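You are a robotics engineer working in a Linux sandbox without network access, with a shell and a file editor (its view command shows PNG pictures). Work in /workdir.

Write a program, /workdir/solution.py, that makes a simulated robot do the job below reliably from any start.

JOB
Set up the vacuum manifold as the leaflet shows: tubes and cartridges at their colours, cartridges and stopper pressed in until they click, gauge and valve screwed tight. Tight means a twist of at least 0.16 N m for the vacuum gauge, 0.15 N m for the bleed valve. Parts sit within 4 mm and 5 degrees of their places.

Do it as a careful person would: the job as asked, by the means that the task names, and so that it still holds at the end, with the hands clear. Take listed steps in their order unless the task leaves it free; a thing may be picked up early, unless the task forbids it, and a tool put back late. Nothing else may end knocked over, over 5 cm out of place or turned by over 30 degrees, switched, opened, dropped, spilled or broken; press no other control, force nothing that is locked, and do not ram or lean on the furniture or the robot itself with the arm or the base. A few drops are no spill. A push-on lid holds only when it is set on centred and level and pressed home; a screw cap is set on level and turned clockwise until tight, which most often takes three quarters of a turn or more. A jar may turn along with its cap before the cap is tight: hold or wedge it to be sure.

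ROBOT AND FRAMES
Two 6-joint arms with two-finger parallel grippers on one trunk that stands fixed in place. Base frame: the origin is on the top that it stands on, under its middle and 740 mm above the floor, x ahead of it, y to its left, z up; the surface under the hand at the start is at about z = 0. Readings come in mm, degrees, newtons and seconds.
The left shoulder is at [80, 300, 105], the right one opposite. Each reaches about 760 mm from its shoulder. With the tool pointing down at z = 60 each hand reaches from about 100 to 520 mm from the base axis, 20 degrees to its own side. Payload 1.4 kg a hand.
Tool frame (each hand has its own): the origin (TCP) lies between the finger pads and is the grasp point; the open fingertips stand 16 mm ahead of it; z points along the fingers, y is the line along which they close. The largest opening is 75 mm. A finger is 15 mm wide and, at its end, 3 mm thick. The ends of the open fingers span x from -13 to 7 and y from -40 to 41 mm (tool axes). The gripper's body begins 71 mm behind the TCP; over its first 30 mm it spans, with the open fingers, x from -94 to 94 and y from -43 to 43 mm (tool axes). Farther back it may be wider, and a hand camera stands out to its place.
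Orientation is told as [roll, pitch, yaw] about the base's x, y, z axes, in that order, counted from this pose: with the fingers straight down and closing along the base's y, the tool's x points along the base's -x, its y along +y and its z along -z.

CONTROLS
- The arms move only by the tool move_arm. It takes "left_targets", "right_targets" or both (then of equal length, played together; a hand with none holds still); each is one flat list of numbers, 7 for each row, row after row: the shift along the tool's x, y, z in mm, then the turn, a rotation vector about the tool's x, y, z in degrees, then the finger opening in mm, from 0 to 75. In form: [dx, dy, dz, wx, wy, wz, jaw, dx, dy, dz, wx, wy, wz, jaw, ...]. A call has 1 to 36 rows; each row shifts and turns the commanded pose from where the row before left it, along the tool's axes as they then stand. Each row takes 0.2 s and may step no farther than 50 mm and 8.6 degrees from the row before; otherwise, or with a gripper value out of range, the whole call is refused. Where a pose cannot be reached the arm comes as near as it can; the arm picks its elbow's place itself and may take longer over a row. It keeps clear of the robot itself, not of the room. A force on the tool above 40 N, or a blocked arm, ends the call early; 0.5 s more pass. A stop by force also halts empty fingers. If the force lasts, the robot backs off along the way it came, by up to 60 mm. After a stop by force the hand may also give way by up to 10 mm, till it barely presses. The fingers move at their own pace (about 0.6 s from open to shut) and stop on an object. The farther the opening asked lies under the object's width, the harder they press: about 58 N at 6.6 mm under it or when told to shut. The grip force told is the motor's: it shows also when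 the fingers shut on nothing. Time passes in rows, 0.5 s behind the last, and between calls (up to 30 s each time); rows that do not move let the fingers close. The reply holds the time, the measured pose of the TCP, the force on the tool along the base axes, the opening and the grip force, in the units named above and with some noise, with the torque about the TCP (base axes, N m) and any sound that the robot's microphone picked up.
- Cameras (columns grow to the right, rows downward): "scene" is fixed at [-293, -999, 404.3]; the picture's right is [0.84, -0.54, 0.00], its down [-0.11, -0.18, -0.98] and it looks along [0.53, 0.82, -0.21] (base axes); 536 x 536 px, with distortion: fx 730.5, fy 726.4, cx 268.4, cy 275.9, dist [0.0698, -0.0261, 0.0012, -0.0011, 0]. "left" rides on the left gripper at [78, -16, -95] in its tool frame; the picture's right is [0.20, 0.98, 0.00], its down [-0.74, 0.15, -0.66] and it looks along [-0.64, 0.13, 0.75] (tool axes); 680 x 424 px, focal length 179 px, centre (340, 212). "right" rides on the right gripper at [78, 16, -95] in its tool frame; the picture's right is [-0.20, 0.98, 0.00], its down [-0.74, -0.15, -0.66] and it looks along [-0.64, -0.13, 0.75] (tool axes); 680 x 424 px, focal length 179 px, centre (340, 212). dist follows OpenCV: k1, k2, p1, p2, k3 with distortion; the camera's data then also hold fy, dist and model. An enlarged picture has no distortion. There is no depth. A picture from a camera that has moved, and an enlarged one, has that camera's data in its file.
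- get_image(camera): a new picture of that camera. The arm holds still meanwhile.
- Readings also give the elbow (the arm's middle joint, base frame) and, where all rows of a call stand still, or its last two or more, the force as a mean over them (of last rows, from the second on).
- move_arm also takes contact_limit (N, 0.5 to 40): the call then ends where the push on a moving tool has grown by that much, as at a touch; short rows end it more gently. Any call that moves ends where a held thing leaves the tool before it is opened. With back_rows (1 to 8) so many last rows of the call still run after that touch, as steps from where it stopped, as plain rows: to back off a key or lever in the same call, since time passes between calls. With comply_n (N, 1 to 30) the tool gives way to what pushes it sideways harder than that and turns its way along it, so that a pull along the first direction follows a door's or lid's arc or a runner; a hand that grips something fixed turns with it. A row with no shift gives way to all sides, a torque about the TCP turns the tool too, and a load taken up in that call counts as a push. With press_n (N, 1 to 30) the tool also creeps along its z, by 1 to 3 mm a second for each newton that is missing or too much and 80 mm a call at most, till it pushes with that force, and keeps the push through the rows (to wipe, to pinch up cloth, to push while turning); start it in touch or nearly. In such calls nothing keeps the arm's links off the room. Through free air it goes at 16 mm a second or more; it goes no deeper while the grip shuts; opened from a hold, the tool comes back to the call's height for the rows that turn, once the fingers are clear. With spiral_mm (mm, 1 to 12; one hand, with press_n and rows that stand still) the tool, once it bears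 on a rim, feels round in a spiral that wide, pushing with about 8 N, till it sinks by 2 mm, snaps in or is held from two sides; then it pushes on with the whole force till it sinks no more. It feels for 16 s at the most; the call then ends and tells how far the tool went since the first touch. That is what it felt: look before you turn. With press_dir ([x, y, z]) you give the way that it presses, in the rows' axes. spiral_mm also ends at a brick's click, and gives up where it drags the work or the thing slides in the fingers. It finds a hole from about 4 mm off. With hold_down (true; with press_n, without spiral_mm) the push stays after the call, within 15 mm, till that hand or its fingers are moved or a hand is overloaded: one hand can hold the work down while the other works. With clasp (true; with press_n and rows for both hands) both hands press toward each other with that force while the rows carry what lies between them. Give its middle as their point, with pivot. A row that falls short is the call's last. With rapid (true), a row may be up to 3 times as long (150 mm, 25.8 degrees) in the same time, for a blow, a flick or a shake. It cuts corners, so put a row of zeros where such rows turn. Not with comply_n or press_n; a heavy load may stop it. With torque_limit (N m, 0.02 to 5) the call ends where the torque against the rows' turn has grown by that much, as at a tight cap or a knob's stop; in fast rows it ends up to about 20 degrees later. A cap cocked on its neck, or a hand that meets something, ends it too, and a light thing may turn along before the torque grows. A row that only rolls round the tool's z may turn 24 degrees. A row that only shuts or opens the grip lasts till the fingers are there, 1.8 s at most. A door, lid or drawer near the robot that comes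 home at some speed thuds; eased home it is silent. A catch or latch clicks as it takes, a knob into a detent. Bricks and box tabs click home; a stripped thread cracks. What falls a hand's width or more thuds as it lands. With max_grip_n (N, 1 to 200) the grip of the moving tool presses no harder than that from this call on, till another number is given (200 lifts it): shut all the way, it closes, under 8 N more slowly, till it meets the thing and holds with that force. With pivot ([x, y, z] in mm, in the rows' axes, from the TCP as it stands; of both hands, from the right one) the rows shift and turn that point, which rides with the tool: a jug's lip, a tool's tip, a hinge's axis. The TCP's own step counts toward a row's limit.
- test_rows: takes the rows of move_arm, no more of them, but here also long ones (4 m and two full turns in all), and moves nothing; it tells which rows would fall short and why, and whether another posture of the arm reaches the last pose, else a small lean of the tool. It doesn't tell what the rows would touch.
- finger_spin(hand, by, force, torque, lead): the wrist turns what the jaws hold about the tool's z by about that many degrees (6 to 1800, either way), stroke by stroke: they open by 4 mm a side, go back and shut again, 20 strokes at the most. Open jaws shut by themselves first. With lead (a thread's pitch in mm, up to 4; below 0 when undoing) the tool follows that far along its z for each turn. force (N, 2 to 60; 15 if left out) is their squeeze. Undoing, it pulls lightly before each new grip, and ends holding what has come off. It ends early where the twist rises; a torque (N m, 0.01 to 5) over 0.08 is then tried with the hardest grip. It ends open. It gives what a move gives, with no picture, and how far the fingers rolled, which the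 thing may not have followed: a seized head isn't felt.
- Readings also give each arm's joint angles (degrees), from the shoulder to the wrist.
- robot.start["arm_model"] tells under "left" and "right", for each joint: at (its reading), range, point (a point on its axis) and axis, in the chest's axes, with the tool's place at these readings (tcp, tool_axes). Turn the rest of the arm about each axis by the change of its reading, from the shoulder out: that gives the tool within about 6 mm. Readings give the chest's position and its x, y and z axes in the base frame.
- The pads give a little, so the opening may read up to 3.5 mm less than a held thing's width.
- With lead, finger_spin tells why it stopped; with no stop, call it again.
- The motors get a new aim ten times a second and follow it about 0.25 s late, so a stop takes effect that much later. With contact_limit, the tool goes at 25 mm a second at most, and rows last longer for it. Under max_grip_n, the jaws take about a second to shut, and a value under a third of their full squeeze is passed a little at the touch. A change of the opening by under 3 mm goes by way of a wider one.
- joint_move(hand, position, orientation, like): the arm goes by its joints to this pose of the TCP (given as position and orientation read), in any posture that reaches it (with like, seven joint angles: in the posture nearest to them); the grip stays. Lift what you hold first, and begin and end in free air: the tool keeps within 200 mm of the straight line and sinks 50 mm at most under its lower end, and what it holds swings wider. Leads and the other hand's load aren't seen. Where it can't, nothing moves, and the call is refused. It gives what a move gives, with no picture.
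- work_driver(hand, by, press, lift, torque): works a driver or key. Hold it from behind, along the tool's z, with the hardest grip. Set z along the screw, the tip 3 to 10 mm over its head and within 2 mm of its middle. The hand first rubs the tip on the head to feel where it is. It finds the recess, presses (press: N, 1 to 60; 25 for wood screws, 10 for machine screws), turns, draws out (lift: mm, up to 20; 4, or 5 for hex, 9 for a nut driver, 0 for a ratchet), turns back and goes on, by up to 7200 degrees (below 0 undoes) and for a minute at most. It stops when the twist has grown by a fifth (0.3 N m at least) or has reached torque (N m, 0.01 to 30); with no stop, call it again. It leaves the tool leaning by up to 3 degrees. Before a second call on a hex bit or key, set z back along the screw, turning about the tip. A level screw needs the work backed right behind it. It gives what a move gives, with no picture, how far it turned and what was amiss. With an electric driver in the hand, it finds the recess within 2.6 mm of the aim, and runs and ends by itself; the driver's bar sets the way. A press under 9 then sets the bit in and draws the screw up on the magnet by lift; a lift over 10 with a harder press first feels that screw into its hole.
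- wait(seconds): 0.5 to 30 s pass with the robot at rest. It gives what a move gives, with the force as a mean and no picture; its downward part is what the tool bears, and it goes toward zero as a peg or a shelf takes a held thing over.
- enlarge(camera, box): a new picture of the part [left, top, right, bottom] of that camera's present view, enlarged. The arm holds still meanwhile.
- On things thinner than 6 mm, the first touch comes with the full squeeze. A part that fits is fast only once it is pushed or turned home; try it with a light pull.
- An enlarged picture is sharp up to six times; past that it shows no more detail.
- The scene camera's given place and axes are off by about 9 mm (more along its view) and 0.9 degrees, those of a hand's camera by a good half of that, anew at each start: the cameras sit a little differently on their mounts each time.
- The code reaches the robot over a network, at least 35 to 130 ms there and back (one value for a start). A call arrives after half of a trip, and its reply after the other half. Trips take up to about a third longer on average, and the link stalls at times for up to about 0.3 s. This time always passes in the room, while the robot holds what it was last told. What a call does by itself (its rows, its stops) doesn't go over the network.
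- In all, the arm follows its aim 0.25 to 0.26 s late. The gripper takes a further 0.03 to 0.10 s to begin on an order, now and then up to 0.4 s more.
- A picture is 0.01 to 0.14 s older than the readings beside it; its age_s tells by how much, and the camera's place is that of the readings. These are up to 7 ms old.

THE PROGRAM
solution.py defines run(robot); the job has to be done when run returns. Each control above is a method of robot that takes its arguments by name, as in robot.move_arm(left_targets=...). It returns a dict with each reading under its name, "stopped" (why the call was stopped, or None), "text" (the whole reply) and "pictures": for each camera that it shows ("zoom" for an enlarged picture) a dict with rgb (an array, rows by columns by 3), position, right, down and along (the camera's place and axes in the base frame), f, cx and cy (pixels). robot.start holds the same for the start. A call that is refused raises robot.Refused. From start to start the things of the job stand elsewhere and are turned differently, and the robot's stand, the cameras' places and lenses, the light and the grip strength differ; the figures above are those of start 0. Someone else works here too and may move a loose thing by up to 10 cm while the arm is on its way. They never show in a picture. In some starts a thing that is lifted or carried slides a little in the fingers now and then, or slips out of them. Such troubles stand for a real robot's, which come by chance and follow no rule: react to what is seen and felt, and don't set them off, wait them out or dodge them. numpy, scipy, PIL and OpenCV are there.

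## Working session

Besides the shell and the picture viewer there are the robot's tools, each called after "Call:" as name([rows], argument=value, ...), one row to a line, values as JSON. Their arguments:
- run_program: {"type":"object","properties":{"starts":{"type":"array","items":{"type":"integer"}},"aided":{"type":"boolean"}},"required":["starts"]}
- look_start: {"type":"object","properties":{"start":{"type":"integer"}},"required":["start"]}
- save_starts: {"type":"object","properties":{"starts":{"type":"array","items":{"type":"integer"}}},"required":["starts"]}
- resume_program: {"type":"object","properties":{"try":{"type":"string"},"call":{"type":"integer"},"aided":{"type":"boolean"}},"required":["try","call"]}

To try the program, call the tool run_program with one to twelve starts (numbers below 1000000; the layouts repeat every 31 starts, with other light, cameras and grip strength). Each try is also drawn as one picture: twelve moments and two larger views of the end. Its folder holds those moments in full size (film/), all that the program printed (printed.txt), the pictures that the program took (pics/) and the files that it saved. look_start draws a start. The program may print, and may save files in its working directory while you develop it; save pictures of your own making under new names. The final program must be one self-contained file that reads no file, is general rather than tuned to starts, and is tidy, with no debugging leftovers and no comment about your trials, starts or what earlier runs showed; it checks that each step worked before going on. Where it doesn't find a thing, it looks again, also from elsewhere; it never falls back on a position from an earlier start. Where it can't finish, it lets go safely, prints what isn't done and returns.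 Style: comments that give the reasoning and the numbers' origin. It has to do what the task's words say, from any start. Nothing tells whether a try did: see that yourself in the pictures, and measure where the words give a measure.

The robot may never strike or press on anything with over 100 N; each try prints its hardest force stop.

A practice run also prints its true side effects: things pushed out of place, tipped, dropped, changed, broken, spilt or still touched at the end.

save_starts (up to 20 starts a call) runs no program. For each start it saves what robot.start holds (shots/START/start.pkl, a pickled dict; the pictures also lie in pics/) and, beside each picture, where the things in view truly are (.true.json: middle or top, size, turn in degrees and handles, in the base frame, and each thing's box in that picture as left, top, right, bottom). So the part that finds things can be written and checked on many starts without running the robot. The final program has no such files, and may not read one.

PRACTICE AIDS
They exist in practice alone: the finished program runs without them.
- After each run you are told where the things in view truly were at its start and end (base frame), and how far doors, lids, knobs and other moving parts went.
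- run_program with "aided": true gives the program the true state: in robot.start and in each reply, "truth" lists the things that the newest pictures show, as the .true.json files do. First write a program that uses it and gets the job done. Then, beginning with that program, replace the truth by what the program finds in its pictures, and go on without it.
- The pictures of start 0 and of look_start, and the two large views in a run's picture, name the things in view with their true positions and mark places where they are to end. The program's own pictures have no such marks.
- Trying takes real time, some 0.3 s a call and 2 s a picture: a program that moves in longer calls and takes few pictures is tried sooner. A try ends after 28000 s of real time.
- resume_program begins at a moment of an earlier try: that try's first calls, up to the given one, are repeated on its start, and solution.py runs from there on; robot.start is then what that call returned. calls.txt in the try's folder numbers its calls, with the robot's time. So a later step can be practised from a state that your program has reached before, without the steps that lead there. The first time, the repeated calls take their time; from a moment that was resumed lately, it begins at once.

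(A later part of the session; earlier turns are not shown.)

```bash
cd /workdir; wc src/*; cat src/f_arm.py
```

```text
   220   1091   7955 src/a_geo.py
   327   2343  17742 src/b_vision.py
   193   1212   8110 src/c_parts.py
   101    733   5810 src/d_calib.py
   215   1732  12560 src/e_room.py
   403   2807  22965 src/f_arm.py
   820   5694  47594 src/g_find.py
   279   2431  16376 src/h_plan.py
   500   3213  26520 src/j_job.py
   119    565   5598 src/y_dev.py
    68    260   2444 src/z_dev.py
  3245  22081 173674 total
# ---------------------------------------------------------------------------------------------
# An arm: its readings, its pictures and its moves

PARK = vec(-10, -30, 95, 70, 90, 0)  # drawn in and high, over the robot's own foot
ASIDES = PARK + np.outer((-35, -50, -20, -65, 0, 25), (1, 0, 0, 0, 0, 0))  # the same, swung outward; the best first
BERTH = 30.0  # the robot itself keeps a hand about so far from the other arm's elbow
JOINT_REACH = vec(6, 6, 6, 4.5, 3.5, 2.5)  # about how many mm the hand moves for a degree of each joint
STIFFNESS = vec(80, 80, 80, 10, 10, 10)  # of the joints, N m per radian
ROOMY = 20.0  # clearance on the way: the arm trails its command and cuts corners by about 10 mm
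OVERHEAD = 112.0  # a loose thing may be where it was not seen; the tallest, a tube in its stand, has 104 mm


class Trouble(Exception):
    """A step did not go as it should."""


class Lost(Trouble):
    """A thing is not where it should be."""

    def __init__(self, thing, why, dropped=False):
        super().__init__(f"the {thing.name} {why}")
        self.thing, self.dropped = thing, dropped


class Arm:
    def __init__(self, robot, name, room, calibration):
        self.robot, self.name, self.room, self.calibration = robot, name, room, calibration
        self.side, self.other = (1 if name == "left" else -1), None
        self.crowded = False  # whether the other arm has been in its way
        self.clicked = False  # whether a click has been heard since this was last cleared
        self.take(robot.start)
        self.command, self.bias, self.jaw = self.read, EYE, min(75.0, self.width)
        self.certainty = np.zeros((6, 6))  # how well the commanded pose is known; a stop leaves it unknown
        self.aside = PARK  # where it waits while the other arm works
        self.held = self.choice = None  # the thing in the hand, and the grip that was chosen for it
        self.grip, self.grips = None, []  # its pose in the tool frame, and the single measures of that
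        self.closed = 0.0  # the opening at which the fingers met it
        self.mount = self.eye = nominal_camera(self.side)  # the camera's pose in the tool frame: as told, as measured
        self.random = np.random.default_rng(0)
        # The gripper's grey body fills the bottom of each picture and tells the camera's colour cast.
        grey = robot.start["pictures"][name]["rgb"][340:415, 305:375].reshape(-1, 3).mean(0) + 1
        self.gains = grey.mean() / grey

    def take(self, reply):
        angles = Rotation.from_euler("xyz", reply[self.name + "_orientation"], degrees=True)
        self.read = frame(angles.as_matrix(), reply[self.name + "_position"]) @ TOOL_DOWN
        self.q = np.delete(reply[self.name + "_joint angles"], 2)
        self.width, self.squeeze = reply[self.name + "_width"], reply[self.name + "_grasp_force"]
        self.clicked |= any("snap" in line or "click" in line for line in reply["text"].splitlines() if "heard" in line)
        self.force, self.torque = (np.array(reply[self.name + k]) for k in ("_contact_force", "_ft_torque"))

    @property
    def tip(self):
        """From the tool frame that the readings go by to that of the real fingers."""
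        return self.mount @ exp6(self.calibration.terms[self.side][MOUNT]) @ inv(self.eye)

    @property
    def tool(self):
        """Where the fingers truly are."""
        return correction(self.side, self.calibration.terms[self.side], self.q) @ self.read @ self.tip

    @property
    def posture(self):
        """The joint angles that truly go with that pose."""
        q = inverse(self.side, self.tool)
        return self.q if np.isnan(q).any() else q

    def as_read(self, poses):
        """What the readings will be when the fingers are at these poses."""
        read = wanted = poses @ inv(self.tip)
        for _ in range(2):
            q = inverse(self.side, read)
            q = np.where(np.isnan(q), vec(0, 70, 16, 40, 90, 0), q)
            read = inv(correction(self.side, self.calibration.terms[self.side], q)) @ wanted
        return read

    # Pictures

    def develop(self, picture):
        shot = Shot(picture, self.gains)
        shot.side, shot.q = self.side, self.q
        shot.read[:3, 3] = put(self.read, self.mount[:3, 3])  # the place that comes with it is a little off
        shot.screens = [hull(put(inv(self.eye), piece)) for piece in hand_pieces(self.width)]
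        shot.cam = self.calibration.camera(self.side, shot.q, shot.read)
        self.log(shot, picture)  #dbg
        return shot

    def robot_mask(self, shot):
        """Where the robot itself shows in a picture."""
        bulk = TRUNK + arm_bulk(self.side, self.q, 0)[:3] + arm_bulk(-self.side, self.other.q, 0)[:7]
        pieces = [put(self.tool, piece) for piece in hand_pieces(self.width + 4)]
        pieces.append(put(self.tool, corners((-96, -50, -110), (14, 50, -50))))
        return silhouette(shot, pieces + [put(place, corners(-half, half)) for place, half, _ in bulk],
                          int(shot.f / 25))

    def picture(self, box=None):
        if box is None:
            return self.develop(self.robot.get_image(camera=self.name)["pictures"][self.name])
        return self.develop(self.robot.enlarge(camera=self.name, box=[int(v) for v in box])["pictures"]["zoom"])

    def pixels(self, points):
        """Where points fall in the plain picture, and which are in front of the camera."""
        local = put(inv(self.tool @ self.eye), points)
        return (340, 212) + 179.3 * local[:, :2] / np.maximum(local[:, 2:], 1), local[:, 2] > 20

    def zoom(self, points, slack=8.0):
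        """The largest picture, up to 4 px a mm, that holds the points with some mm of slack around them."""
        points = np.asarray(points, float)
        least = max(1 / 6, 179.3 / 4 / max(60, np.median(put(inv(self.tool @ self.eye), points)[:, 2])))
        uv, ahead = self.pixels((points[:, None] + slack * np.vstack([np.eye(3), -np.eye(3)])).reshape(-1, 3))
        uv = np.clip(uv[ahead] if ahead.any() else uv, 0, (680, 424))
        full = vec(680, 424)
        size = np.floor(full * np.clip((np.ptp(uv, axis=0) / full).max(), least, 1))
        corner = np.clip(np.rint((uv.min(0) + uv.max(0) - size) / 2), 0, full - size)
        return self.picture([*corner, *(corner + size)])

    def find_fingers(self):
        """Measures where the camera sits relative to the open fingers. Returns whether it worked."""
        shot, model = self.picture((204, 127, 476, 297)), finger_model(self.side)
        shot.cam, shot.screens = EYE, []
        tries = sorted((shifted(model, shot, slide(0, 0, z), 55) for z in range(-18, 19, 3)), key=lambda t: -t[0])
        fit = max((refine(model, [shot], pose, EYE, sigmas(6, 6, 7, 0.2, 0.2, 0.3)) for _, pose in tries[:3]),
                  key=lambda f: f.good)
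        say(self.name, "fingers", round(fit.good, 2), fit.pose[:3, 3].round(1))  #dbg
        if fit.good > 0.75:
            self.eye = nominal_camera(self.side) @ inv(fit.pose)
        return fit.good > 0.75

    # Clearance and paths

    def clearance(self, poses, opening, load=None, ignore=(), q=None, alone=False):
        """Least clearance of the arm at each tool pose, with load: points that it carries.

        Alone, it reckons with the other arm standing aside.
        """
        q = np.nan_to_num(inverse(self.side, poses)) if q is None else q
        frames = links(self.side, q)
        points, radii = hand_balls(self.side, opening)
        if load is not None:
            points, radii = np.vstack([points, load]), np.r_[radii, np.zeros(len(load))]
        hand = put(poses, points)
        own = bulk_distance((hand @ frames[1][:, :3, :3] + inv(frames[1])[:, None, :3, 3]).reshape(-1, 3),
                            np.tile(radii, len(q)), [(slide(0, 0, 140), vec(34, 34, 140), 34.0)])
        arm = np.stack([put(frames[k], centre) for k, centre, _ in ARM_BALLS], 1)
        radii = np.r_[radii, [r for _, _, r in ARM_BALLS]]
        other = self.other.aside if alone else self.other.posture
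        extra = TRUNK + FEET + arm_bulk(-self.side, other, self.other.width, BERTH)
        gaps = self.room.distance(np.concatenate([hand, arm], 1).reshape(-1, 3), np.tile(radii, len(q)),
                                  (self.held, *ignore), extra).reshape(len(q), -1)
        gaps[:, -len(ARM_BALLS)] += 2 * ROOMY  # the upper arm starts at its own column
        return np.minimum(gaps.min(1), own.reshape(len(q), -1).min(1) + 5)

    def lowest(self, poses, opening, load=None):
        """Height of the lowest point of the hand and its load."""
        points, radii = hand_balls(self.side, opening)
        low = (put(poses, points)[..., 2] - radii).min(-1)
        return low if load is None else np.minimum(low, put(poses, load)[..., 2].min(-1))

    @property
    def load(self):
        return None if self.held is None else put(self.grip, shell(self.held.model))

    def route(self, goal):
        """Joint angles of a clear way to the goal, by a search among raised and random postures."""
        start, load = self.posture, self.load

        def length(a, b):
            return norm((a - b) * JOINT_REACH, axis=-1)

        def room_at(q):
            poses = forward(self.side, q)
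            gaps = np.minimum(self.clearance(poses, self.width, load, q=q), ROOMY + 3 * margin(q))
            if self.held is not None and self.held.kind in ("rack", "lid"):  # carried about level
                gaps[(poses @ self.grip)[:, 2, 2] < 0.85] = -1
            return np.c_[gaps, self.lowest(poses, self.width, load)]

        ends = room_at(np.array([start, goal]))
        ends -= np.c_[(1.5, 1.5), 1.5 + 0.12 * ends[:, 1]]

        def free(q, roomy):
            """Near the ends of the way there may be as little room as at the ends themselves."""
            growth = vec(0.12, 0.25) * (roomy / ROOMY) ** 1.5
            near = [np.maximum(end + length(q, at)[:, None] * growth, np.minimum(end + length(q, at)[:, None] / 3, 3.5))
                    for end, at in zip(ends, (start, goal))]
            return (room_at(q) >= np.minimum(np.minimum(*near), (roomy, OVERHEAD * roomy / ROOMY))).all(1)

        def clear(a, b, roomy):
            return free(np.linspace(a, b, 3 + int(length(a, b) / 14)), roomy).all()

        if clear(start, goal, ROOMY):
            return np.array([start, goal])
        for roomy, count in ((ROOMY, 60), (ROOMY, 200), (0.65 * ROOMY, 300), (0.4 * ROOMY, 400)):
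            nodes = self.postures(start, goal, count)
            nodes = np.vstack([start, goal, nodes[free(nodes, roomy)]])
            cost = length(nodes[:, None], nodes) + 40
            heap, reached, checks = [(0.0, 0.0, 0, 0)], {}, 0
            while heap and 1 not in reached and checks < 5 * count:
                _, spent, node, parent = heapq.heappop(heap)
                checks += node not in reached
                if node not in reached and (node == 0 or clear(nodes[parent], nodes[node], roomy)):
                    reached[node] = parent
                    for k in {1, *np.argsort(cost[node])[:25]} - set(reached):
                        heapq.heappush(heap, (spent + cost[node, k] + 1.6 * cost[k, 1] * (k != 1),
                                              spent + cost[node, k], k, node))
            if 1 in reached:
                path = [1]
                while path[-1]:
                    path.append(reached[path[-1]])
                return nodes[path[::-1]]
        raise Trouble(f"the {self.name} arm has no clear way")

    def postures(self, start, goal, count):
        """Postures on the way between two, with the hand raised, drawn in and tilted by random amounts."""
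        r = self.random.uniform(size=(6, 3 * count))
        share = np.clip(r[0] * 2 - 0.5, 0, 1)[:, None]
        poses = forward(self.side, start + share * (goal - start))
        out = unit((poses[:, :3, 3] - arm_base(self.side)) * (1, 1, 0))
        poses[:, :3, 3] += r[1, :, None] * (260 * r[2, :, None] * Z - 170 * (r[3, :, None] - 0.25) * out)
        tilt = np.cross(out, Z) * np.radians(55 * r[1] * (r[4] - 0.3))[:, None]
        poses[:, :3, :3] = Rotation.from_rotvec(tilt).as_matrix() @ poses[:, :3, :3]
        q = inverse(self.side, poses)
        # Some more lie around the parking posture, and some close around the ends.
        noise, parked, close = self.random.normal(size=q.shape), r[5] < 0.15, r[5] > 0.75
        q[parked] = (PARK + noise * (35, 15, 15, 15, 25, 40))[parked]
        q[close] = (np.where(share < 0.5, start, goal) + noise * (15 + 70 * r[1, :, None]) / JOINT_REACH)[close]
        return q[margin(q) > 4][:count]

    # Moves

    def send(self, commands, **options):
        """Plays commanded poses as rows. Returns the reply of the last call."""
        q = inverse(self.side, np.array(commands))
        inside = np.clip(q, JOINT_LOW, JOINT_HIGH)  # the joints' errors can take a command past a limit
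        commands = np.where((abs(inside - q) > 0).any(1)[:, None, None], forward(self.side, inside), commands)
        commands = np.concatenate([[self.command], commands])
        gaps, twists = distance(commands[:-1], commands[1:])
        commands = np.concatenate([between(a, b, 1 + int(max(gap / 48, twist / 8.3)))  # a row's limits
                                   for a, b, gap, twist in zip(commands, commands[1:], gaps, twists)])
        steps = log6(inv(np.concatenate([[self.command], commands[:-1]])) @ commands)
        rows = np.c_[steps[:, :3], np.degrees(steps[:, 3:]), np.full(len(steps), self.jaw)]
        for first in range(0, len(rows), 36):
            reply = self.robot.move_arm(**{self.name + "_targets": rows[first:first + 36].ravel().tolist()}, **options)
            self.take(reply)
            self.other.take(reply)
            self.command = commands[:first + 36][-1]
            self.note(reply, options)  #dbg
            if "out of reach" in reply["text"]:
                reply = {**reply, "stopped": reply["stopped"] or "out of reach"}
                self.crowded = "other arm" in reply["text"]
            if reply["stopped"]:
                self.command, self.bias, self.certainty = self.read, EYE, np.zeros((6, 6))
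                break
        thing = self.held
        if thing is not None:
            thing.pose = self.tool @ self.grip
            if "left the tool" in (reply["stopped"] or "") or self.width < self.closed / 2 or self.squeeze < 4:
                self.held = None
                raise Lost(thing, "slipped out of the fingers", dropped=True)
        return reply

    def follow(self, poses, speed, still=0, **options):
        """Runs along closely spaced true poses at up to speed mm a row, easing in and out."""
        commands = np.concatenate([[self.command], self.as_read(poses) @ self.bias])
        gap, twist = distance(commands[:-1], commands[1:])
        course = np.r_[0, np.cumsum(np.maximum(gap / speed, twist / np.minimum(7.0, speed / 3)) + 1e-9)]
        marks = [0.0]
        while marks[-1] < course[-1]:
            ease = 0.35 + 0.6 * min(marks[-1], course[-1] - marks[-1]) if np.max(speed) > 10 else 1
            marks.append(marks[-1] + min(1, ease))
        at = np.interp(vec(*marks[1:]) * course[-1] / marks[-1], course, np.arange(len(course)))
        i = np.minimum(at.astype(int), len(commands) - 2)
        rows = commands[i] @ exp6(log6(inv(commands[i]) @ commands[i + 1]) * (at - i)[:, None])
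        return self.send(list(rows) + [rows[-1]] * still, **options)

    def line(self, goal, speed=12.0, **options):
        """Straight to a true pose. It is mostly the way back, on which what made up for the lag would add to it."""
        start, self.bias = self.tool, EYE
        return self.follow(between(start, goal, 1 + int(distance(start, goal)[0] / 25)), speed, **options)

    def travel(self, goal):
        """To a true pose or to joint angles, around everything."""
        q = goal if goal.ndim == 1 else inverse(self.side, goal)
        if margin(q) < 0:
            raise Trouble(f"the {self.name} arm cannot reach there")
        for _ in range(3):
            path = self.route(q)
            dense = np.vstack([np.linspace(a, b, 2 + int(abs(a - b).max() / 2))[1:] for a, b in zip(path, path[1:])])
            poses = forward(self.side, dense)
            gaps = self.clearance(poses, self.width, self.load, q=dense)
            roomy = np.flatnonzero(gaps > 9)
            if not len(roomy):
                return self.edge(poses)
            self.edge(poses[:roomy[0]])
            self.bias, main = EYE, slice(roomy[0], roomy[-1] + 1)
            # The faster it goes, the more it cuts corners.
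            reply = self.follow(poses[main], np.clip(2 * ndimage.minimum_filter1d(gaps, 5)[main], 8, 40), still=2)
            if reply["stopped"] and (reply["stopped"] != "out of reach" or self.crowded):
                break
            if not reply["stopped"]:
                self.locate_command()
                if distance(self.tool, poses[roomy[-1]])[0] < 22:
                    if main.stop < len(poses) or self.held is not None and self.held.kind in LANDMARKS:  # these sag
                        self.make_up(poses[roomy[-1]], 0.6)
                    return self.edge(poses[main.stop:])
        raise Trouble(f"the {self.name} arm was stopped on its way: {reply['stopped']}")

    def edge(self, poses):
        """Goes along a tight stretch of a way in steps of about 15 mm, each making up for the lag of the last."""
        gaps, twists = distance(np.concatenate([[self.tool], poses])[:-1], poses) if len(poses) else (0, 0)
        counts = np.cumsum(np.maximum(gaps, 2.5 * twists)) // 15
        for pose in poses[np.diff(counts, append=np.inf)[:len(poses)] > 0]:
            if norm(self.step(pose)) > 20:
                raise Trouble(f"something holds the {self.name} hand back")
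            self.make_up(pose, 0.6)

    def choose_aside(self):
        """Chooses where to wait: clear of the walls and, if it has been in the other's way, farthest from that hand."""
        worth = np.minimum(self.clearance(forward(self.side, ASIDES), 75), ROOMY + 10)
        if self.other.crowded:
            worth += norm(links(self.side, ASIDES)[2][:, :3, 3] - self.other.tool[:3, 3], axis=1) / 10
        self.aside, self.other.crowded = ASIDES[worth.argmax()], False

    def stand_aside(self):
        if abs(self.posture - self.aside).max() > 5:
            self.travel(self.aside)

    def locate_command(self):
        """The rows are relative to a pose that is never told; each rest in free air shows it to 4 mm and 0.7 degrees."""
        if self.held is None or self.held.kind not in LANDMARKS or not self.certainty.any():
            lag = sigmas(4, 4, 4, 0.7, 0.7, 0.7)
            rows, gaps = adjoint(inv(self.command)) / lag[:, None], log6(inv(self.command) @ self.read) / lag
            say("   command off", gaps[:3] * 4) if norm(gaps[:3]) > 2.5 else None  #dbg
            self.certainty = 0.9 * self.certainty + rows.T @ rows
            self.command = exp6(np.linalg.solve(self.certainty, rows.T @ gaps)) @ self.command

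    def make_up(self, pose, share=0.8):
        """Lets the next moves make up for a share of the tool's lag behind that pose."""
        self.bias = exp6(share * log6(inv(self.tool) @ pose)) @ self.bias

    def step(self, pose):
        """A short move to a true pose. Returns by how much the held thing's tip, or the tool, misses its place."""
        aim = self.as_read(pose) @ self.bias
        gap, twist = distance(self.command, aim)
        reply = self.send(between(self.command, aim, 1 + int(max(gap / 6, twist / 3))))
        if reply["stopped"]:
            raise Trouble(f"the {self.name} arm was stopped: {reply['stopped']}")
        tip = np.zeros(3) if self.held is None else self.grip[:3, 3]
        say("      step", put(self.tool, tip) - put(pose, tip))  #dbg
        return put(self.tool, tip) - put(pose, tip)

    def creep(self, poses):
        """Steps through true poses in free air. Returns the last miss.

        Friction makes the tool lag by up to a centimetre, but steadily while it goes one way: each step
        makes up for the lag that the steps before have shown.
        """
        for k, pose in enumerate(poses):
            miss = self.step(pose)
            if norm(miss) > (16, 11, 7)[min(k, 2)]:
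                raise Trouble(f"something holds the {self.name} hand back")
            self.make_up(pose)
        return miss

    def jaws(self, opening, **options):
        self.jaw = float(np.clip(opening, 0, 75))
        return self.send([self.command] * 2, **options)

    def retreat(self):
        """Draws the empty hand out of close quarters: along the fingers or upward, whichever has more room."""
        tool = self.tool
        ways = np.array([between(tool, slide(0, 0, up) @ tool @ slide(0, 0, -back), 5)
                         for up, back in ((0, 40), (20, 20), (40, 0), (0, 20))])
        gaps = self.clearance(ways.reshape(-1, 4, 4), self.width).reshape(4, 5)
        worth = np.where(margin(inverse(self.side, ways)).min(1) > 0, np.minimum(gaps, 12).sum(1) + (9, 0, 0, 0), -999)
        if self.clearance(tool[None], self.width)[0] < ROOMY and worth.max() > -999:
            self.line(ways[worth.argmax(), -1])

    def spin(self, pose):
        """By how much the hand is turned about the axis of a thing that it holds at that pose."""
        return heading((inv(pose) @ self.tool @ self.grip)[:3, 0])

    def swing(self, pose, angle, height, still=0, **options):
        """Brings the fingers to the opening last set, then turns the hand about that axis to the angle."""
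        now = self.spin(pose)
        spins = np.r_[np.linspace(now, angle, 2 + int(abs(angle - now) / 7))[1:], [angle] * still]
        rows = self.as_read(slide(0, 0, height) @ pose @ turn(Z, spins) @ inv(self.grip)) @ self.bias
        return self.send([self.command, *rows], **options)

    def braced(self, poses, force):
        """Commands with which the soft joints hold the tool at true poses while the held thing pushes down."""
        reads = self.as_read(poses) @ self.bias
        q, tip = inverse(self.side, reads), put(reads, self.grip[:3, 3])
        torques = np.stack([(np.cross(tip - f[..., :3, 3], -force * Z / 1000) * (f[..., :3, :3] @ axis)).sum(-1)
                            for f, axis in zip(links(self.side, q), joint_axes(self.side))], -1)
        return forward(self.side, q + np.degrees(torques / STIFFNESS))

    def push(self, pose, force):
        """Pushes the held thing down with about that force. Returns by how much its tip misses its place."""
        aim = self.braced(pose, force)
        gap, twist = distance(self.command, aim)
        self.send(between(self.command, aim, 1 + int(max(gap / 3, twist / 1.5))))
        say("      push", force, (self.tool @ self.grip - pose @ self.grip)[:3, 3], self.force, self.clicked)  #dbg
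        return (self.tool @ self.grip - pose @ self.grip)[:3, 3]
```

```bash
cd /workdir; cat src/j_job.py
```

```text
# ---------------------------------------------------------------------------------------------
# The job

STEPS = (("rack",), ("tube",), ("lid",), ("gauge", "valve"), ("stopcock", "stopper"), ("cartridge",))
PATIENCE = 14  # how often one thing may be taken up
# Squeeze (N) for the thin-walled parts; all else takes the full one.
SQUEEZE = {"tube": 35, "cartridge": 40}
# The pads slip at a twist of about squeeze times radius: with these, at 0.45 N m, so no thread is overloaded.
SCREW_SQUEEZE = {"valve": 37, "gauge": 24}
TIGHT = 0.27  # N m: the 0.16 that the job asks for, and 0.11 for the joints' friction in the reading
# Where a tip is tried, from where its hole shows: toward the camera, which is the less certain way, and across.
AIMS = [(0, 0), (0, 0), (1, 0), (-1, 0), (0, 0.8), (0, -0.8), (2, 0), (-2, 0)]
CLICKING = ("stopper", "cartridge")
# Heights (mm) and forces (N) with which they are pressed in. A cartridge rubs from the start and clicks at about 5 N.
PRESSES = [(4, 2), (1, 3), (-1, 4.5), (-1, 6.5), (-1, 9), (-1, 12), (-1, 15)]


class Job:
    def __init__(self, robot):
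        self.room, self.calibration = Room(), Calibration()
        self.arms = [Arm(robot, name, self.room, self.calibration) for name in ("left", "right")]
        self.arms[0].other, self.arms[1].other = self.arms[1], self.arms[0]
        self.finder = Finder(self.arms, self.room, self.calibration)
        self.goes, self.presses = collections.Counter(), collections.Counter()

    def prepare(self):
        """Draws the arms in, measures the cameras on their mounts and finds everything."""
        for arm in self.arms:
            arm.jaw = 75.0
            arm.travel(PARK)
            for change in (0, 25, -25):
                if change:
                    arm.travel(PARK + (0, 0, 0, -12, change, change))
                if arm.find_fingers():
                    break
        self.finder.find_all()
        for arm in self.arms:
            arm.choose_aside()

    # Where things belong

    def goals(self, thing):
        if thing.kind in ("rack", "lid"):  # the tank stands across the robot's view, its -y to the front
            tank, z = self.room.one("tank"), IN_TANK[thing.kind]
            return [Place(tank.pose @ slide(0, 0, z), tank, max(TANK_TOP - z, LID_LIP), final=True)]
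        # Where the fingers cannot go down into the tank, a tube slides the last bit through the rack.
        return [Place(slide(0, 0, up) @ pose, seat, depth - up, ANY_SPIN, up / 6, True)
                for seat, pose, depth in self.finder.sockets(thing.kind, thing.colour) if self.room.vacant(pose, thing)
                for up in ((1.5, 8, 16, 26) if thing.kind == "tube" else (0,))]

    def socket(self, thing):
        """The goal in which a part already stands, if any."""
        if thing.seat is not None and thing.seat.kind in ("rack", "lid"):
            return next((p for p in self.goals(thing) if norm(thing.pose[:3, 3] - p.pose[:3, 3]) < 8), None)
        return None

    def stopovers(self, thing):
        holes = [] if thing.kind in LANDMARKS else self.finder.holes(thing.kind)
        return stopovers(thing, self.room, holes, self.arms[0].random)

    def plan(self, thing):
        """The next carry of a thing: (arm, grip, tool pose, place). A lying cartridge always takes two."""
        socket, best = self.socket(thing), None
        for tries, enough in ((0, 12), (1, 22), (4, 0)):
            option = plan(self.arms, thing, [socket] if socket else self.goals(thing), lambda: self.stopovers(thing), tries)
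            best = option if best is None or option[0] < best[0] else best
            if best[0] < enough + 7 * (thing.kind == "cartridge") or thing.seat is not None or thing.kind in LANDMARKS:
                break
        if best[1] is None:
            thing.tried.append((0, GRIPS[thing.kind][0]))  # other things first: they may be in the way
            raise Trouble(f"no grip takes the {thing.name}")
        return best[1:]

    def askew(self, stopcock):
        """By how much a standing stopcock has to be turned for its lever to face the labels."""
        return wrap(heading(stopcock.seat.pose[:3, 0]) - heading(stopcock.pose[:3, 0]))

    # Taking and leaving

    def pick(self, arm, thing, grip, tool):
        """Takes hold of a thing."""
        arm.other.stand_aside()
        thing.tried.append((arm.side, grip))
        arm.jaw = grip.opening
        arm.travel(tool @ slide(-STANDOFF * grip.way))
        before, fresh, thing.fresh = thing.middle, thing.fresh, False
        if not self.finder.check(arm, thing) and not fresh:
            raise Lost(thing, "does not show at its place")
        if norm(thing.middle - before) > 9:
            raise Trouble(f"the {thing.name} has moved")
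        tools = resting(thing, thing.pose).poses() @ grip.tool
        tool = tools[distance(tools, tool)[1].argmin()]
        flipped = thing.kind == "stopcock" and (tool @ grip.pose)[:3, 1] @ thing.pose[:3, 1] < 0
        pose = tool @ grip.pose @ turn(Z, 180 * flipped)
        tool = slide(0, 0, max(0, 1.0 - arm.lowest(tool, grip.opening))) @ tool
        arm.creep([tool @ slide(-back * grip.way) for back in (30, 20, 12, 6)])
        miss = arm.step(tool)
        if miss[2] > 2 and arm.lowest(tool, grip.opening) < 6:  # the table is a little higher than it seemed
            tool, pose = slide(0, 0, miss[2] + 0.5) @ np.array([tool, pose])
            miss = arm.step(tool)
        for _ in range(2):
            if norm(miss) > 2.5:
                arm.make_up(tool)
                miss = arm.step(tool)
        if norm(miss) > 3.5:
            raise Trouble(f"something holds the {arm.name} hand back")
        # The pads centre the thing and turn it into line; along them it stays as the hand has met it.
        offset = log6(slide(-grip.point) @ inv(arm.tool) @ tool @ slide(grip.point)) * (1, 0, 1, 0, 1, 0)
        arm.jaws(0, max_grip_n=SQUEEZE.get(thing.kind, 200 if grip.width else 30))
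        say("   closed", arm.width, "of", grip.width, "grip", arm.squeeze)  #dbg
        if not (grip.width - 4.5 < arm.width < grip.width + 2 if grip.width else arm.width > 2.5):
            arm.jaws(grip.opening)
            raise Lost(thing, "was missed by the fingers")
        arm.held, arm.choice, arm.closed = thing, grip, min(arm.width, grip.width + 5)
        arm.grip = slide(grip.point) @ exp6(offset) @ slide(-grip.point) @ inv(tool) @ pose
        arm.grips, thing.pose = [arm.grip], arm.tool @ arm.grip

    def lift(self, arm):
        thing = arm.held
        depth, thing.seat, thing.depth, thing.landmark = thing.depth, None, 0.0, None
        arm.line(slide(0, 0, depth + LIFT) @ arm.tool, 10.0)
        self.finder.check_grip(arm)

    def bring(self, arm, place):
        """Takes the held thing to above a place. Returns the pose that it is to have there."""
        thing = arm.held
        costs = rate(arm, thing, place, [arm.choice.at(arm.grip)])[0]
        if not np.isfinite(costs.min()):
            costs = rate(arm, thing, place, [arm.choice])[0]
        if thing.kind == "stopcock" and place.final:  # spares some turning afterwards
            costs += 1.5 * (place.spins != 0) + abs(wrap(place.spins)) / 60
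        pose, seat = place.poses()[costs.argmin()], place.seat
        arm.travel(slide(0, 0, place.depth + LIFT) @ pose @ inv(arm.grip))
        self.finder.check_grip(arm)
        if seat is not None and seat.kind != "tank":
            relative = inv(seat.pose) @ pose
            self.finder.check_large(arm, seat, 6)
            pose = seat.pose @ relative
        return pose

    def leave(self, arm, thing, place, pose):
        """Lets go, draws the fingers back and makes sure that the thing stands or lies as it should."""
        arm.held = None
        arm.jaws(arm.choice.opening)
        arm.line(arm.tool @ slide(-STANDOFF * arm.choice.way))
        thing.seat, thing.depth, thing.tried = place.seat, place.depth, []
        if thing.kind in LANDMARKS:
            thing.pose = levelled(thing.pose, pose[2, 3])
        elif thing.kind == "tube" and place.final:
            thing.pose = self.goals(thing)[0].pose @ slide(0, 0, -1.5)
        elif place.seat is not None:
            thing.pose = pose
        # What stays at its depth without a click through two full pressings had clicked before.
        thing.done = place.final and thing.kind != "stopcock" and (
            thing.kind not in CLICKING or arm.clicked or self.presses[thing.name] > 1)
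        if place.seat is not None and place.seat.kind == "tank":
            return self.check_seating(arm, thing, pose)
        if not self.finder.check(arm, thing):
            raise Lost(thing, "does not show where it was left")
        say("   left", thing.name, thing.pose[:3, 3] - pose[:3, 3])  #dbg

    def check_seating(self, arm, thing, pose):
        """The rack or the lid is in if no corner is more than 3.5 mm too high: on the rim it would be 6 or more."""
        fit = self.finder.check_large(arm, thing)
        if not fit:
            raise Lost(thing, "does not show where it was left")
        offsets = put(inv(pose) @ fit.pose, corners((-100, -45, 0), (100, 45, 0)))
        say("   seating", offsets.mean(0), offsets[::2, 2])  #dbg
        thing.done = abs(offsets[:, 2]).max() < 3.5 and norm(offsets.mean(0)[:2]) < 6
        if thing.done:  # what follows needs both arms to be exact here
            self.finder.acquaint([thing], 560)
        elif offsets[:, 2].min() < -3.5:
            thing.seat, thing.depth = None, 0.0
            raise Lost(self.room.one("tank"), "is not around the " + thing.name)

    # Putting in

    def lay(self, arm, pose):
        """Sets the held thing down on the table."""
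        arm.creep([slide(0, 0, height) @ pose @ inv(arm.grip) for height in (10, 6)])
        for height in (3, 0.3):
            if arm.step(slide(0, 0, height) @ pose @ inv(arm.grip))[2] > 2:
                break

    def sink(self, arm, pose, top, bottom):
        """Lowers the held thing from one height above its pose to another. Returns whether nothing stopped it."""
        heights = [top - 4, top - 9] + list(np.arange(top - 16, bottom, -16))
        for height in [h for h in heights if h > bottom + 1] + [bottom]:
            lag = arm.step(slide(0, 0, height) @ pose @ inv(arm.grip))[2]
            if lag > 4.5: DEV["contact"](self, arm, pose)  #dbg
            if lag > 4.5 and not self.wiggle(arm, pose, height + lag):
                DEV["contact"](self, arm, pose)  #dbg
                return False
        return True

    def wiggle(self, arm, pose, height):
        """Circles and twists a thing that has caught on a rim, bearing lightly on it. Returns whether it went in."""
        phase = np.linspace(0, 4 * np.pi, 21)
        radius = (4 if arm.held.kind == "tube" else 2.5) * np.sin(phase / 4)
        twist = np.sin(1.5 * phase) * (1 if arm.held.kind in LANDMARKS else 7)
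        poses = slide(np.c_[radius * np.cos(phase), radius * np.sin(phase), 0 * phase + height - 1]) @ pose @ turn(Z, twist)
        arm.send(arm.braced(poses @ inv(arm.grip), 2.5))
        say("   wiggled", arm.held.pose[:3, 3] - pose[:3, 3] - height * Z)  #dbg
        return arm.held.pose[2, 3] - pose[2, 3] < height - 2.2

    def press_home(self, arm, pose):
        """Pushes ever harder, and no further than to the click. Returns whether the tip is in its socket.

        Once it is, it must not be drawn out again: a cartridge would take the stopcock along.
        """
        thing, above = arm.held, 0.0
        for height, force in PRESSES[thing.kind == "stopper":]:
            if arm.clicked:
                break
            above = height + arm.push(slide(0, 0, height) @ pose @ inv(arm.grip), force)[2]
            if not arm.clicked and (above < -5 or above > 5 and force >= 9):  # beside the socket, or on its rim
                return False
        self.presses[thing.name] += above < 1.5
        arm.step(slide(0, 0, max(above, 0) * (not arm.clicked)) @ pose @ inv(arm.grip))
        return True

    def insert(self, arm, place, pose):
        """Puts the held part into a hole. Returns its pose there.

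        A picture tells well where the tip is across the sight line, and poorly where along it. So the tip
        comes down along that line: then it meets the hole whatever its distance from the camera.
        """
        thing, kind = arm.held, arm.held.kind
        mouth = place.seat.pose[2, 3] + RACK_TOP - pose[2, 3] if place.seat.kind == "rack" else place.depth
        sight = (arm.tool @ arm.eye)[:3, 3] - thing.pose[:3, 3]
        toward = unit(sight * (1, 1, 0))
        slope = toward * min(norm(sight[:2]) / max(sight[2], 1), 0.6) * (kind != "tube") + Z
        catch = 2.8 if kind == "tube" else 1.4  # from so far off, a tip slides in by its own round end or chamfer
        clicks = place.final and kind in CLICKING
        bottom = 3 if clicks else 1.5 if place.final and kind in THREADS else 0  # a thread begins 3 mm up
        arm.clicked = False

        def tool_at(height, aim):
            return slide(mouth * Z + height * slope) @ aim @ inv(arm.grip)

        seen = pose
        for k, (along, across) in enumerate(AIMS):
            if k or mouth < place.depth:
                arm.line(slide(0, 0, mouth + 17) @ seen @ inv(arm.grip), 10.0)
            arm.creep([tool_at(height, seen) for height in (12, 7.5)])
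            seen = self.finder.take_aim(arm, place.seat, pose)
            aim = slide(catch * (along * toward + across * np.cross(Z, toward))) @ seen
            miss = arm.creep([tool_at(height, aim) for height in (4.5, 2)])
            if norm(miss[:2]) > 0.8 * catch:
                arm.creep([tool_at(1.3, aim)])
            arm.step(tool_at(-1, aim))
            if (kind == "cartridge" and clicks or self.sink(arm, aim, mouth, bottom)) and (
                    not clicks or self.press_home(arm, aim)):
                return seen
            say("   BLOCKED")  #dbg
        arm.line(slide(0, 0, place.depth + LIFT) @ pose @ inv(arm.grip), 10.0)
        raise Trouble(f"the {thing.name} does not go into its hole")

    def ease_in(self, arm, place, pose):
        """Brings the rack or the lid into the tank's mouth, which leaves it only a millimetre or two.

        Its near corner dips in first, well inside; then it is drawn against both walls and levelled.
        """
        signs = np.sign(put(inv(pose), arm_base(arm.side))[:2])
        corner = np.r_[signs * (100, 41), 0]

        def tool_at(inward, depth, lean):
            tilt = turn(X, -signs[1] * 5 * lean, corner) @ turn(Y, signs[0] * 2 * lean, corner)
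            return pose @ slide(*(-signs * inward), place.depth - depth) @ tilt @ inv(arm.grip)

        for inward in (5, 8, 3):
            arm.creep([tool_at(inward, depth, 1) for depth in (-10, -6, -2)])
            for args in ((inward, 3.5, 1), (-5, 3.5, 1), (-5, 4, 0.5), (-4, 4.5, 0)):
                arm.step(tool_at(*args))
            if arm.held.kind == "lid":
                if arm.step(tool_at(0, place.depth + 2, 0))[2] < 4:
                    return
            elif arm.step(tool_at(-2, 11, 0))[2] < 4.5 and self.sink(arm, pose, place.depth - 11, 0):
                return
            say("   BLOCKED")  #dbg
            arm.line(tool_at(0, -LIFT, 0), 10.0)
            self.finder.check_grip(arm)
        raise Lost(place.seat, f"does not take the {arm.held.name}")

    # Turning

    def screw(self, arm, pose):
        """Turns the held gauge or valve clockwise, stroke by stroke, until it is tight.

        Within the arms' reach the fingers can hardly ever point straight down at the lid, so the wrist's
        own roll is of no use: the whole hand swings round the thread.
        """
        thing, bias = arm.held, arm.bias
        _, last, first = arcs(arm, thing, pose, [arm.choice.at(arm.grip)])[0]
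        first, last, turned, start = max(first, 0), min(last, 0), 0, 0
        say("   arc", first, last)  #dbg
        if first - last < 25:
            raise Trouble(f"there is no room to turn the {thing.name}")
        while turned < 2200:  # twice the thread's three turns
            arm.held, arm.jaw, arm.bias = thing, 0.0, bias
            # The fingers take hold 2 mm up, and so bear on the thread with some 3 N; more if it does not take.
            height = 0 if turned < 1300 else -3
            stopped = arm.swing(pose, last, height, torque_limit=0.24, max_grip_n=SCREW_SQUEEZE[thing.kind])["stopped"]
            turned, start = turned + max(start - arm.spin(pose), 30), first
            say("   stroke", round(turned), "Tz", arm.torque[2], "F", arm.force, thing.pose[:3, 3] - pose[:3, 3], arm.width, arm.squeeze)  #dbg
            tight = False
            if stopped and arm.spin(pose) > last + 8:  # a stop takes the load off: the twist is built up again
                arm.swing(pose, max(last, arm.spin(pose) - 15), height, still=3)
                tight = arm.torque[2] > TIGHT
                say("   confirm Tz", arm.torque[2])  #dbg
            arm.held, arm.jaw = None, min(75.0, arm.choice.opening + 5)
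            arm.swing(pose, 0 if tight else first, 2)
            if tight:
                return
            if turned < 250:  # not yet held by its thread, it must not be pushed askew
                arm.creep([slide(0, 0, 2) @ pose @ turn(Z, first) @ inv(arm.grip)] * 2)
        thing.pose, thing.seat, thing.depth = pose, self.room.one("lid"), 10.0
        raise Lost(thing, "does not get tight")

    def face_front(self, thing, place):
        """Turns a stopcock in its port, as far toward the front as one stroke goes."""
        wanted = self.askew(thing)
        options = [(cost + abs(wanted - np.clip(wanted, least, most)) / 12 + 2 * ((arm.side, grip) in thing.tried),
                    arm, grip, least, most) for arm in self.arms
                   for grip, (cost, least, most) in zip(TWIST_GRIPS, arcs(arm, thing, thing.pose, TWIST_GRIPS))]
        cost, arm, grip, least, most = min(options, key=lambda option: option[0])
        say("twist", round(wanted), arm.name, grip.slant, grip.width, least, most, round(cost, 1))  #dbg
        if not np.isfinite(cost):
            raise Trouble("no grip turns the stopcock")
        self.pick(arm, thing, grip, thing.pose @ inv(grip.pose))
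        pose = levelled(thing.pose, thing.pose[2, 3])
        angle = np.clip(self.askew(thing), least - 3, most + 3)
        arm.swing(pose, angle, 0)
        if abs(angle - arm.spin(pose)) > 0.8:
            arm.swing(pose, 2 * angle - arm.spin(pose), 0)
        self.leave(arm, thing, place, pose @ turn(Z, arm.spin(pose)))

    # The whole

    def deliver(self, arm, place):
        """Takes the held thing to a place and leaves it there."""
        thing, pose = arm.held, self.bring(arm, place)
        if place.seat is None:
            self.lay(arm, pose)
        elif place.seat.kind == "tank":
            self.ease_in(arm, place, pose)
        else:
            pose = self.insert(arm, place, pose)
        if place.final and thing.kind in THREADS:
            self.screw(arm, pose)
        self.leave(arm, thing, place, pose)

    def advance(self, thing):
        """Takes a thing one step nearer to being done."""
        socket = self.socket(thing)
        if socket and thing.kind in ("tube", "stopcock"):
            thing.done = thing.kind == "tube" or abs(self.askew(thing)) < 2.5
            say("   askew", round(self.askew(thing), 1))  #dbg
            return thing.done or self.face_front(thing, socket)
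        arm, grip, tool, place = self.plan(thing)
        self.pick(arm, thing, grip, tool)
        if socket and place.final:  # it only has to be made fast
            pose = socket.pose @ turn(Z, arm.spin(socket.pose))
            if thing.kind in THREADS:
                self.screw(arm, pose)
            else:
                arm.clicked = False
                if not self.press_home(arm, pose):
                    arm.line(arm.tool)
            return self.leave(arm, thing, place, pose)
        self.lift(arm)
        self.deliver(arm, place)

    def put_down(self, arm):
        """Leaves the held thing at the handiest free place."""
        thing, grip = arm.held, arm.choice.at(arm.grip)
        if thing.seat is not None:  # it has not been lifted
            return self.leave(arm, thing, Place(thing.pose, thing.seat, thing.depth), thing.pose)
        if arm.clearance(arm.tool[None], arm.width, arm.load)[0] < 8:
            arm.line(slide(0, 0, 25) @ arm.tool, 10.0)
        places = sorted(self.stopovers(thing), key=lambda place: rate(arm, thing, place, [grip], False).min())
        for place in places[:40]:
            if np.isfinite(rate(arm, thing, place, [grip]).min()):
                tried = thing.tried
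                self.deliver(arm, place)
                thing.tried = tried
                return
        self.let_down(arm, [place for place in places if place.seat is None])

    def let_down(self, arm, places, count=1500):
        """The last resort: holds the thing in any attitude, as low over the bare table as can be, and lets go."""
        thing, r = arm.held, arm.random.uniform(-1, 1, (3, count))
        middle = put(arm.grip, put(inv(thing.pose), thing.middle))
        tools = turn(Z, 180 * r[0]) @ turn(X, 30 * r[1]) @ turn(Y, 75 * r[2]) @ TOOL_DOWN
        spots = np.array([place.pose[:3, 3] for place in places] or [thing.middle])
        tools[:, :3, 3] = arm.random.choice(spots, count) - tools[:, :3, :3] @ middle
        tools[:, 2, 3] += 4 - arm.lowest(tools, arm.choice.opening, arm.load)
        tools = tools[margin(inverse(arm.side, stages(tools, 0)[:3])).min(0) > 3]
        tools = tools[np.argsort(put(tools, middle)[:, 2])][:100]
        for tool in tools[arm.clearance(tools, arm.choice.opening, arm.load) > 6][:1] if len(tools) else ():
            arm.travel(slide(0, 0, LIFT) @ tool)
            arm.line(tool)
            return self.leave(arm, thing, Place(thing.pose), thing.pose)
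        raise Trouble(f"there is no place to put the {thing.name} down")

    def recover(self, trouble):
        """Frees the hands and finds again what was lost."""
        for _ in range(4):
            say("TROUBLE", trouble)  #dbg
            print(DEV["calls"], trouble)  #dbg
            try:
                for arm in self.arms:
                    if arm.crowded:
                        arm.other.choose_aside()
                        arm.other.stand_aside()
                    if arm.held is not None:
                        self.put_down(arm)
                    else:
                        arm.retreat()
                if isinstance(trouble, Lost):
                    self.finder.refind(trouble.thing, trouble.dropped)
                return
            except Trouble as further:
                trouble = further if isinstance(further, Lost) or not isinstance(trouble, Lost) else trouble
        raise trouble

    def complete(self, kinds):
        """Does one step of the leaflet: first what is begun, then what stands upright, last what gave trouble."""
        while True:
            things = [t for t in self.room.things if t.kind in kinds and not t.done]
            if not things:
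                break
            thing = min(things, key=lambda t: (not self.socket(t), len(t.tried), t.seat is None))
            self.goes[thing.name] += 1 / (5 if thing.kind == "stopcock" else 1)
            if self.goes[thing.name] > PATIENCE:
                raise Trouble(f"the {thing.name} does not get into its place")
            DEV["cap"](self)  #dbg
            try:
                self.advance(thing)
            except Trouble as trouble:
                if DEV["skip"](self, thing, trouble): continue  #dbg
                self.recover(trouble)
            DEV["mark"](self, thing)  #dbg
        if any(kind in kinds for kind, _ in self.finder.missing()):
            raise Trouble("a part was not found")

    def review(self, kinds, slack):
        """Looks at the parts on the lid once more: a neighbour may have been bumped. A lever may be askew by slack."""
        lid = self.room.one("lid")
        arm = self.finder.nearest_arm(lid.middle)
        with contextlib.suppress(Trouble):
            arm.other.stand_aside()
            self.finder.look_at(arm, put(lid.pose, corners((-100, -30, LID_TOP), (100, 30, 110))), 240, along=unit(X - Z))
        for thing in [t for t in self.room.things if t.seat is lid and t.kind in kinds]:
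            if not self.finder.check(arm, thing):
                self.recover(Lost(thing, "does not show at its place"))
            elif thing.kind == "stopcock" and abs(self.askew(thing)) > slack and self.finder.look_again(thing):
                thing.done = abs(self.askew(thing)) <= slack
            say("REVIEW", thing.name, put(inv(lid.pose), thing.pose[:3, 3]), angle_between(thing.pose[:3, 2], Z).round(1), round(self.askew(thing), 1) if thing.kind == "stopcock" and thing.seat else "")  #dbg

    def undone(self):
        """Names of all that is not done."""
        return ([t.name for t in self.room.things if not t.done and any(t.kind in kinds for kinds in STEPS)]
                + [" ".join(filter(None, key[::-1])) + " (not found)" for key in self.finder.missing()]
                + [kind + " (not found)" for kind in ("tank", "rack", "lid") if self.room.one(kind) is None])

    def assemble(self):
        if not all(map(self.room.one, ("tank", "rack", "lid"))):
            raise Trouble("the manifold was not found")
        for _ in range(3):
            for kinds in STEPS:
                if "cartridge" in kinds:  # under them the levers are hard to get at
                    self.review(("stopcock",), 3.0)
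                    self.complete(("stopcock",))
                self.complete(kinds)
            self.review(sum(STEPS[3:], ()), 4.5)
            if not self.undone():
                return

    def withdraw(self):
        """Leaves both hands empty and away from the work."""
        for arm in self.arms:
            try:
                if arm.held is not None:
                    self.put_down(arm)
                arm.retreat()
                arm.travel(arm.aside)
            except Trouble as trouble:
                print("while withdrawing:", trouble)


def run(robot):
    job = Job(robot)
    try:
        job.prepare()
        job.assemble()
    except (Trouble, robot.Refused) as trouble:
        print("stopped:", trouble)
    job.withdraw()
    print("not done: " + ", ".join(job.undone()) if job.undone() else "the manifold is set up")
```

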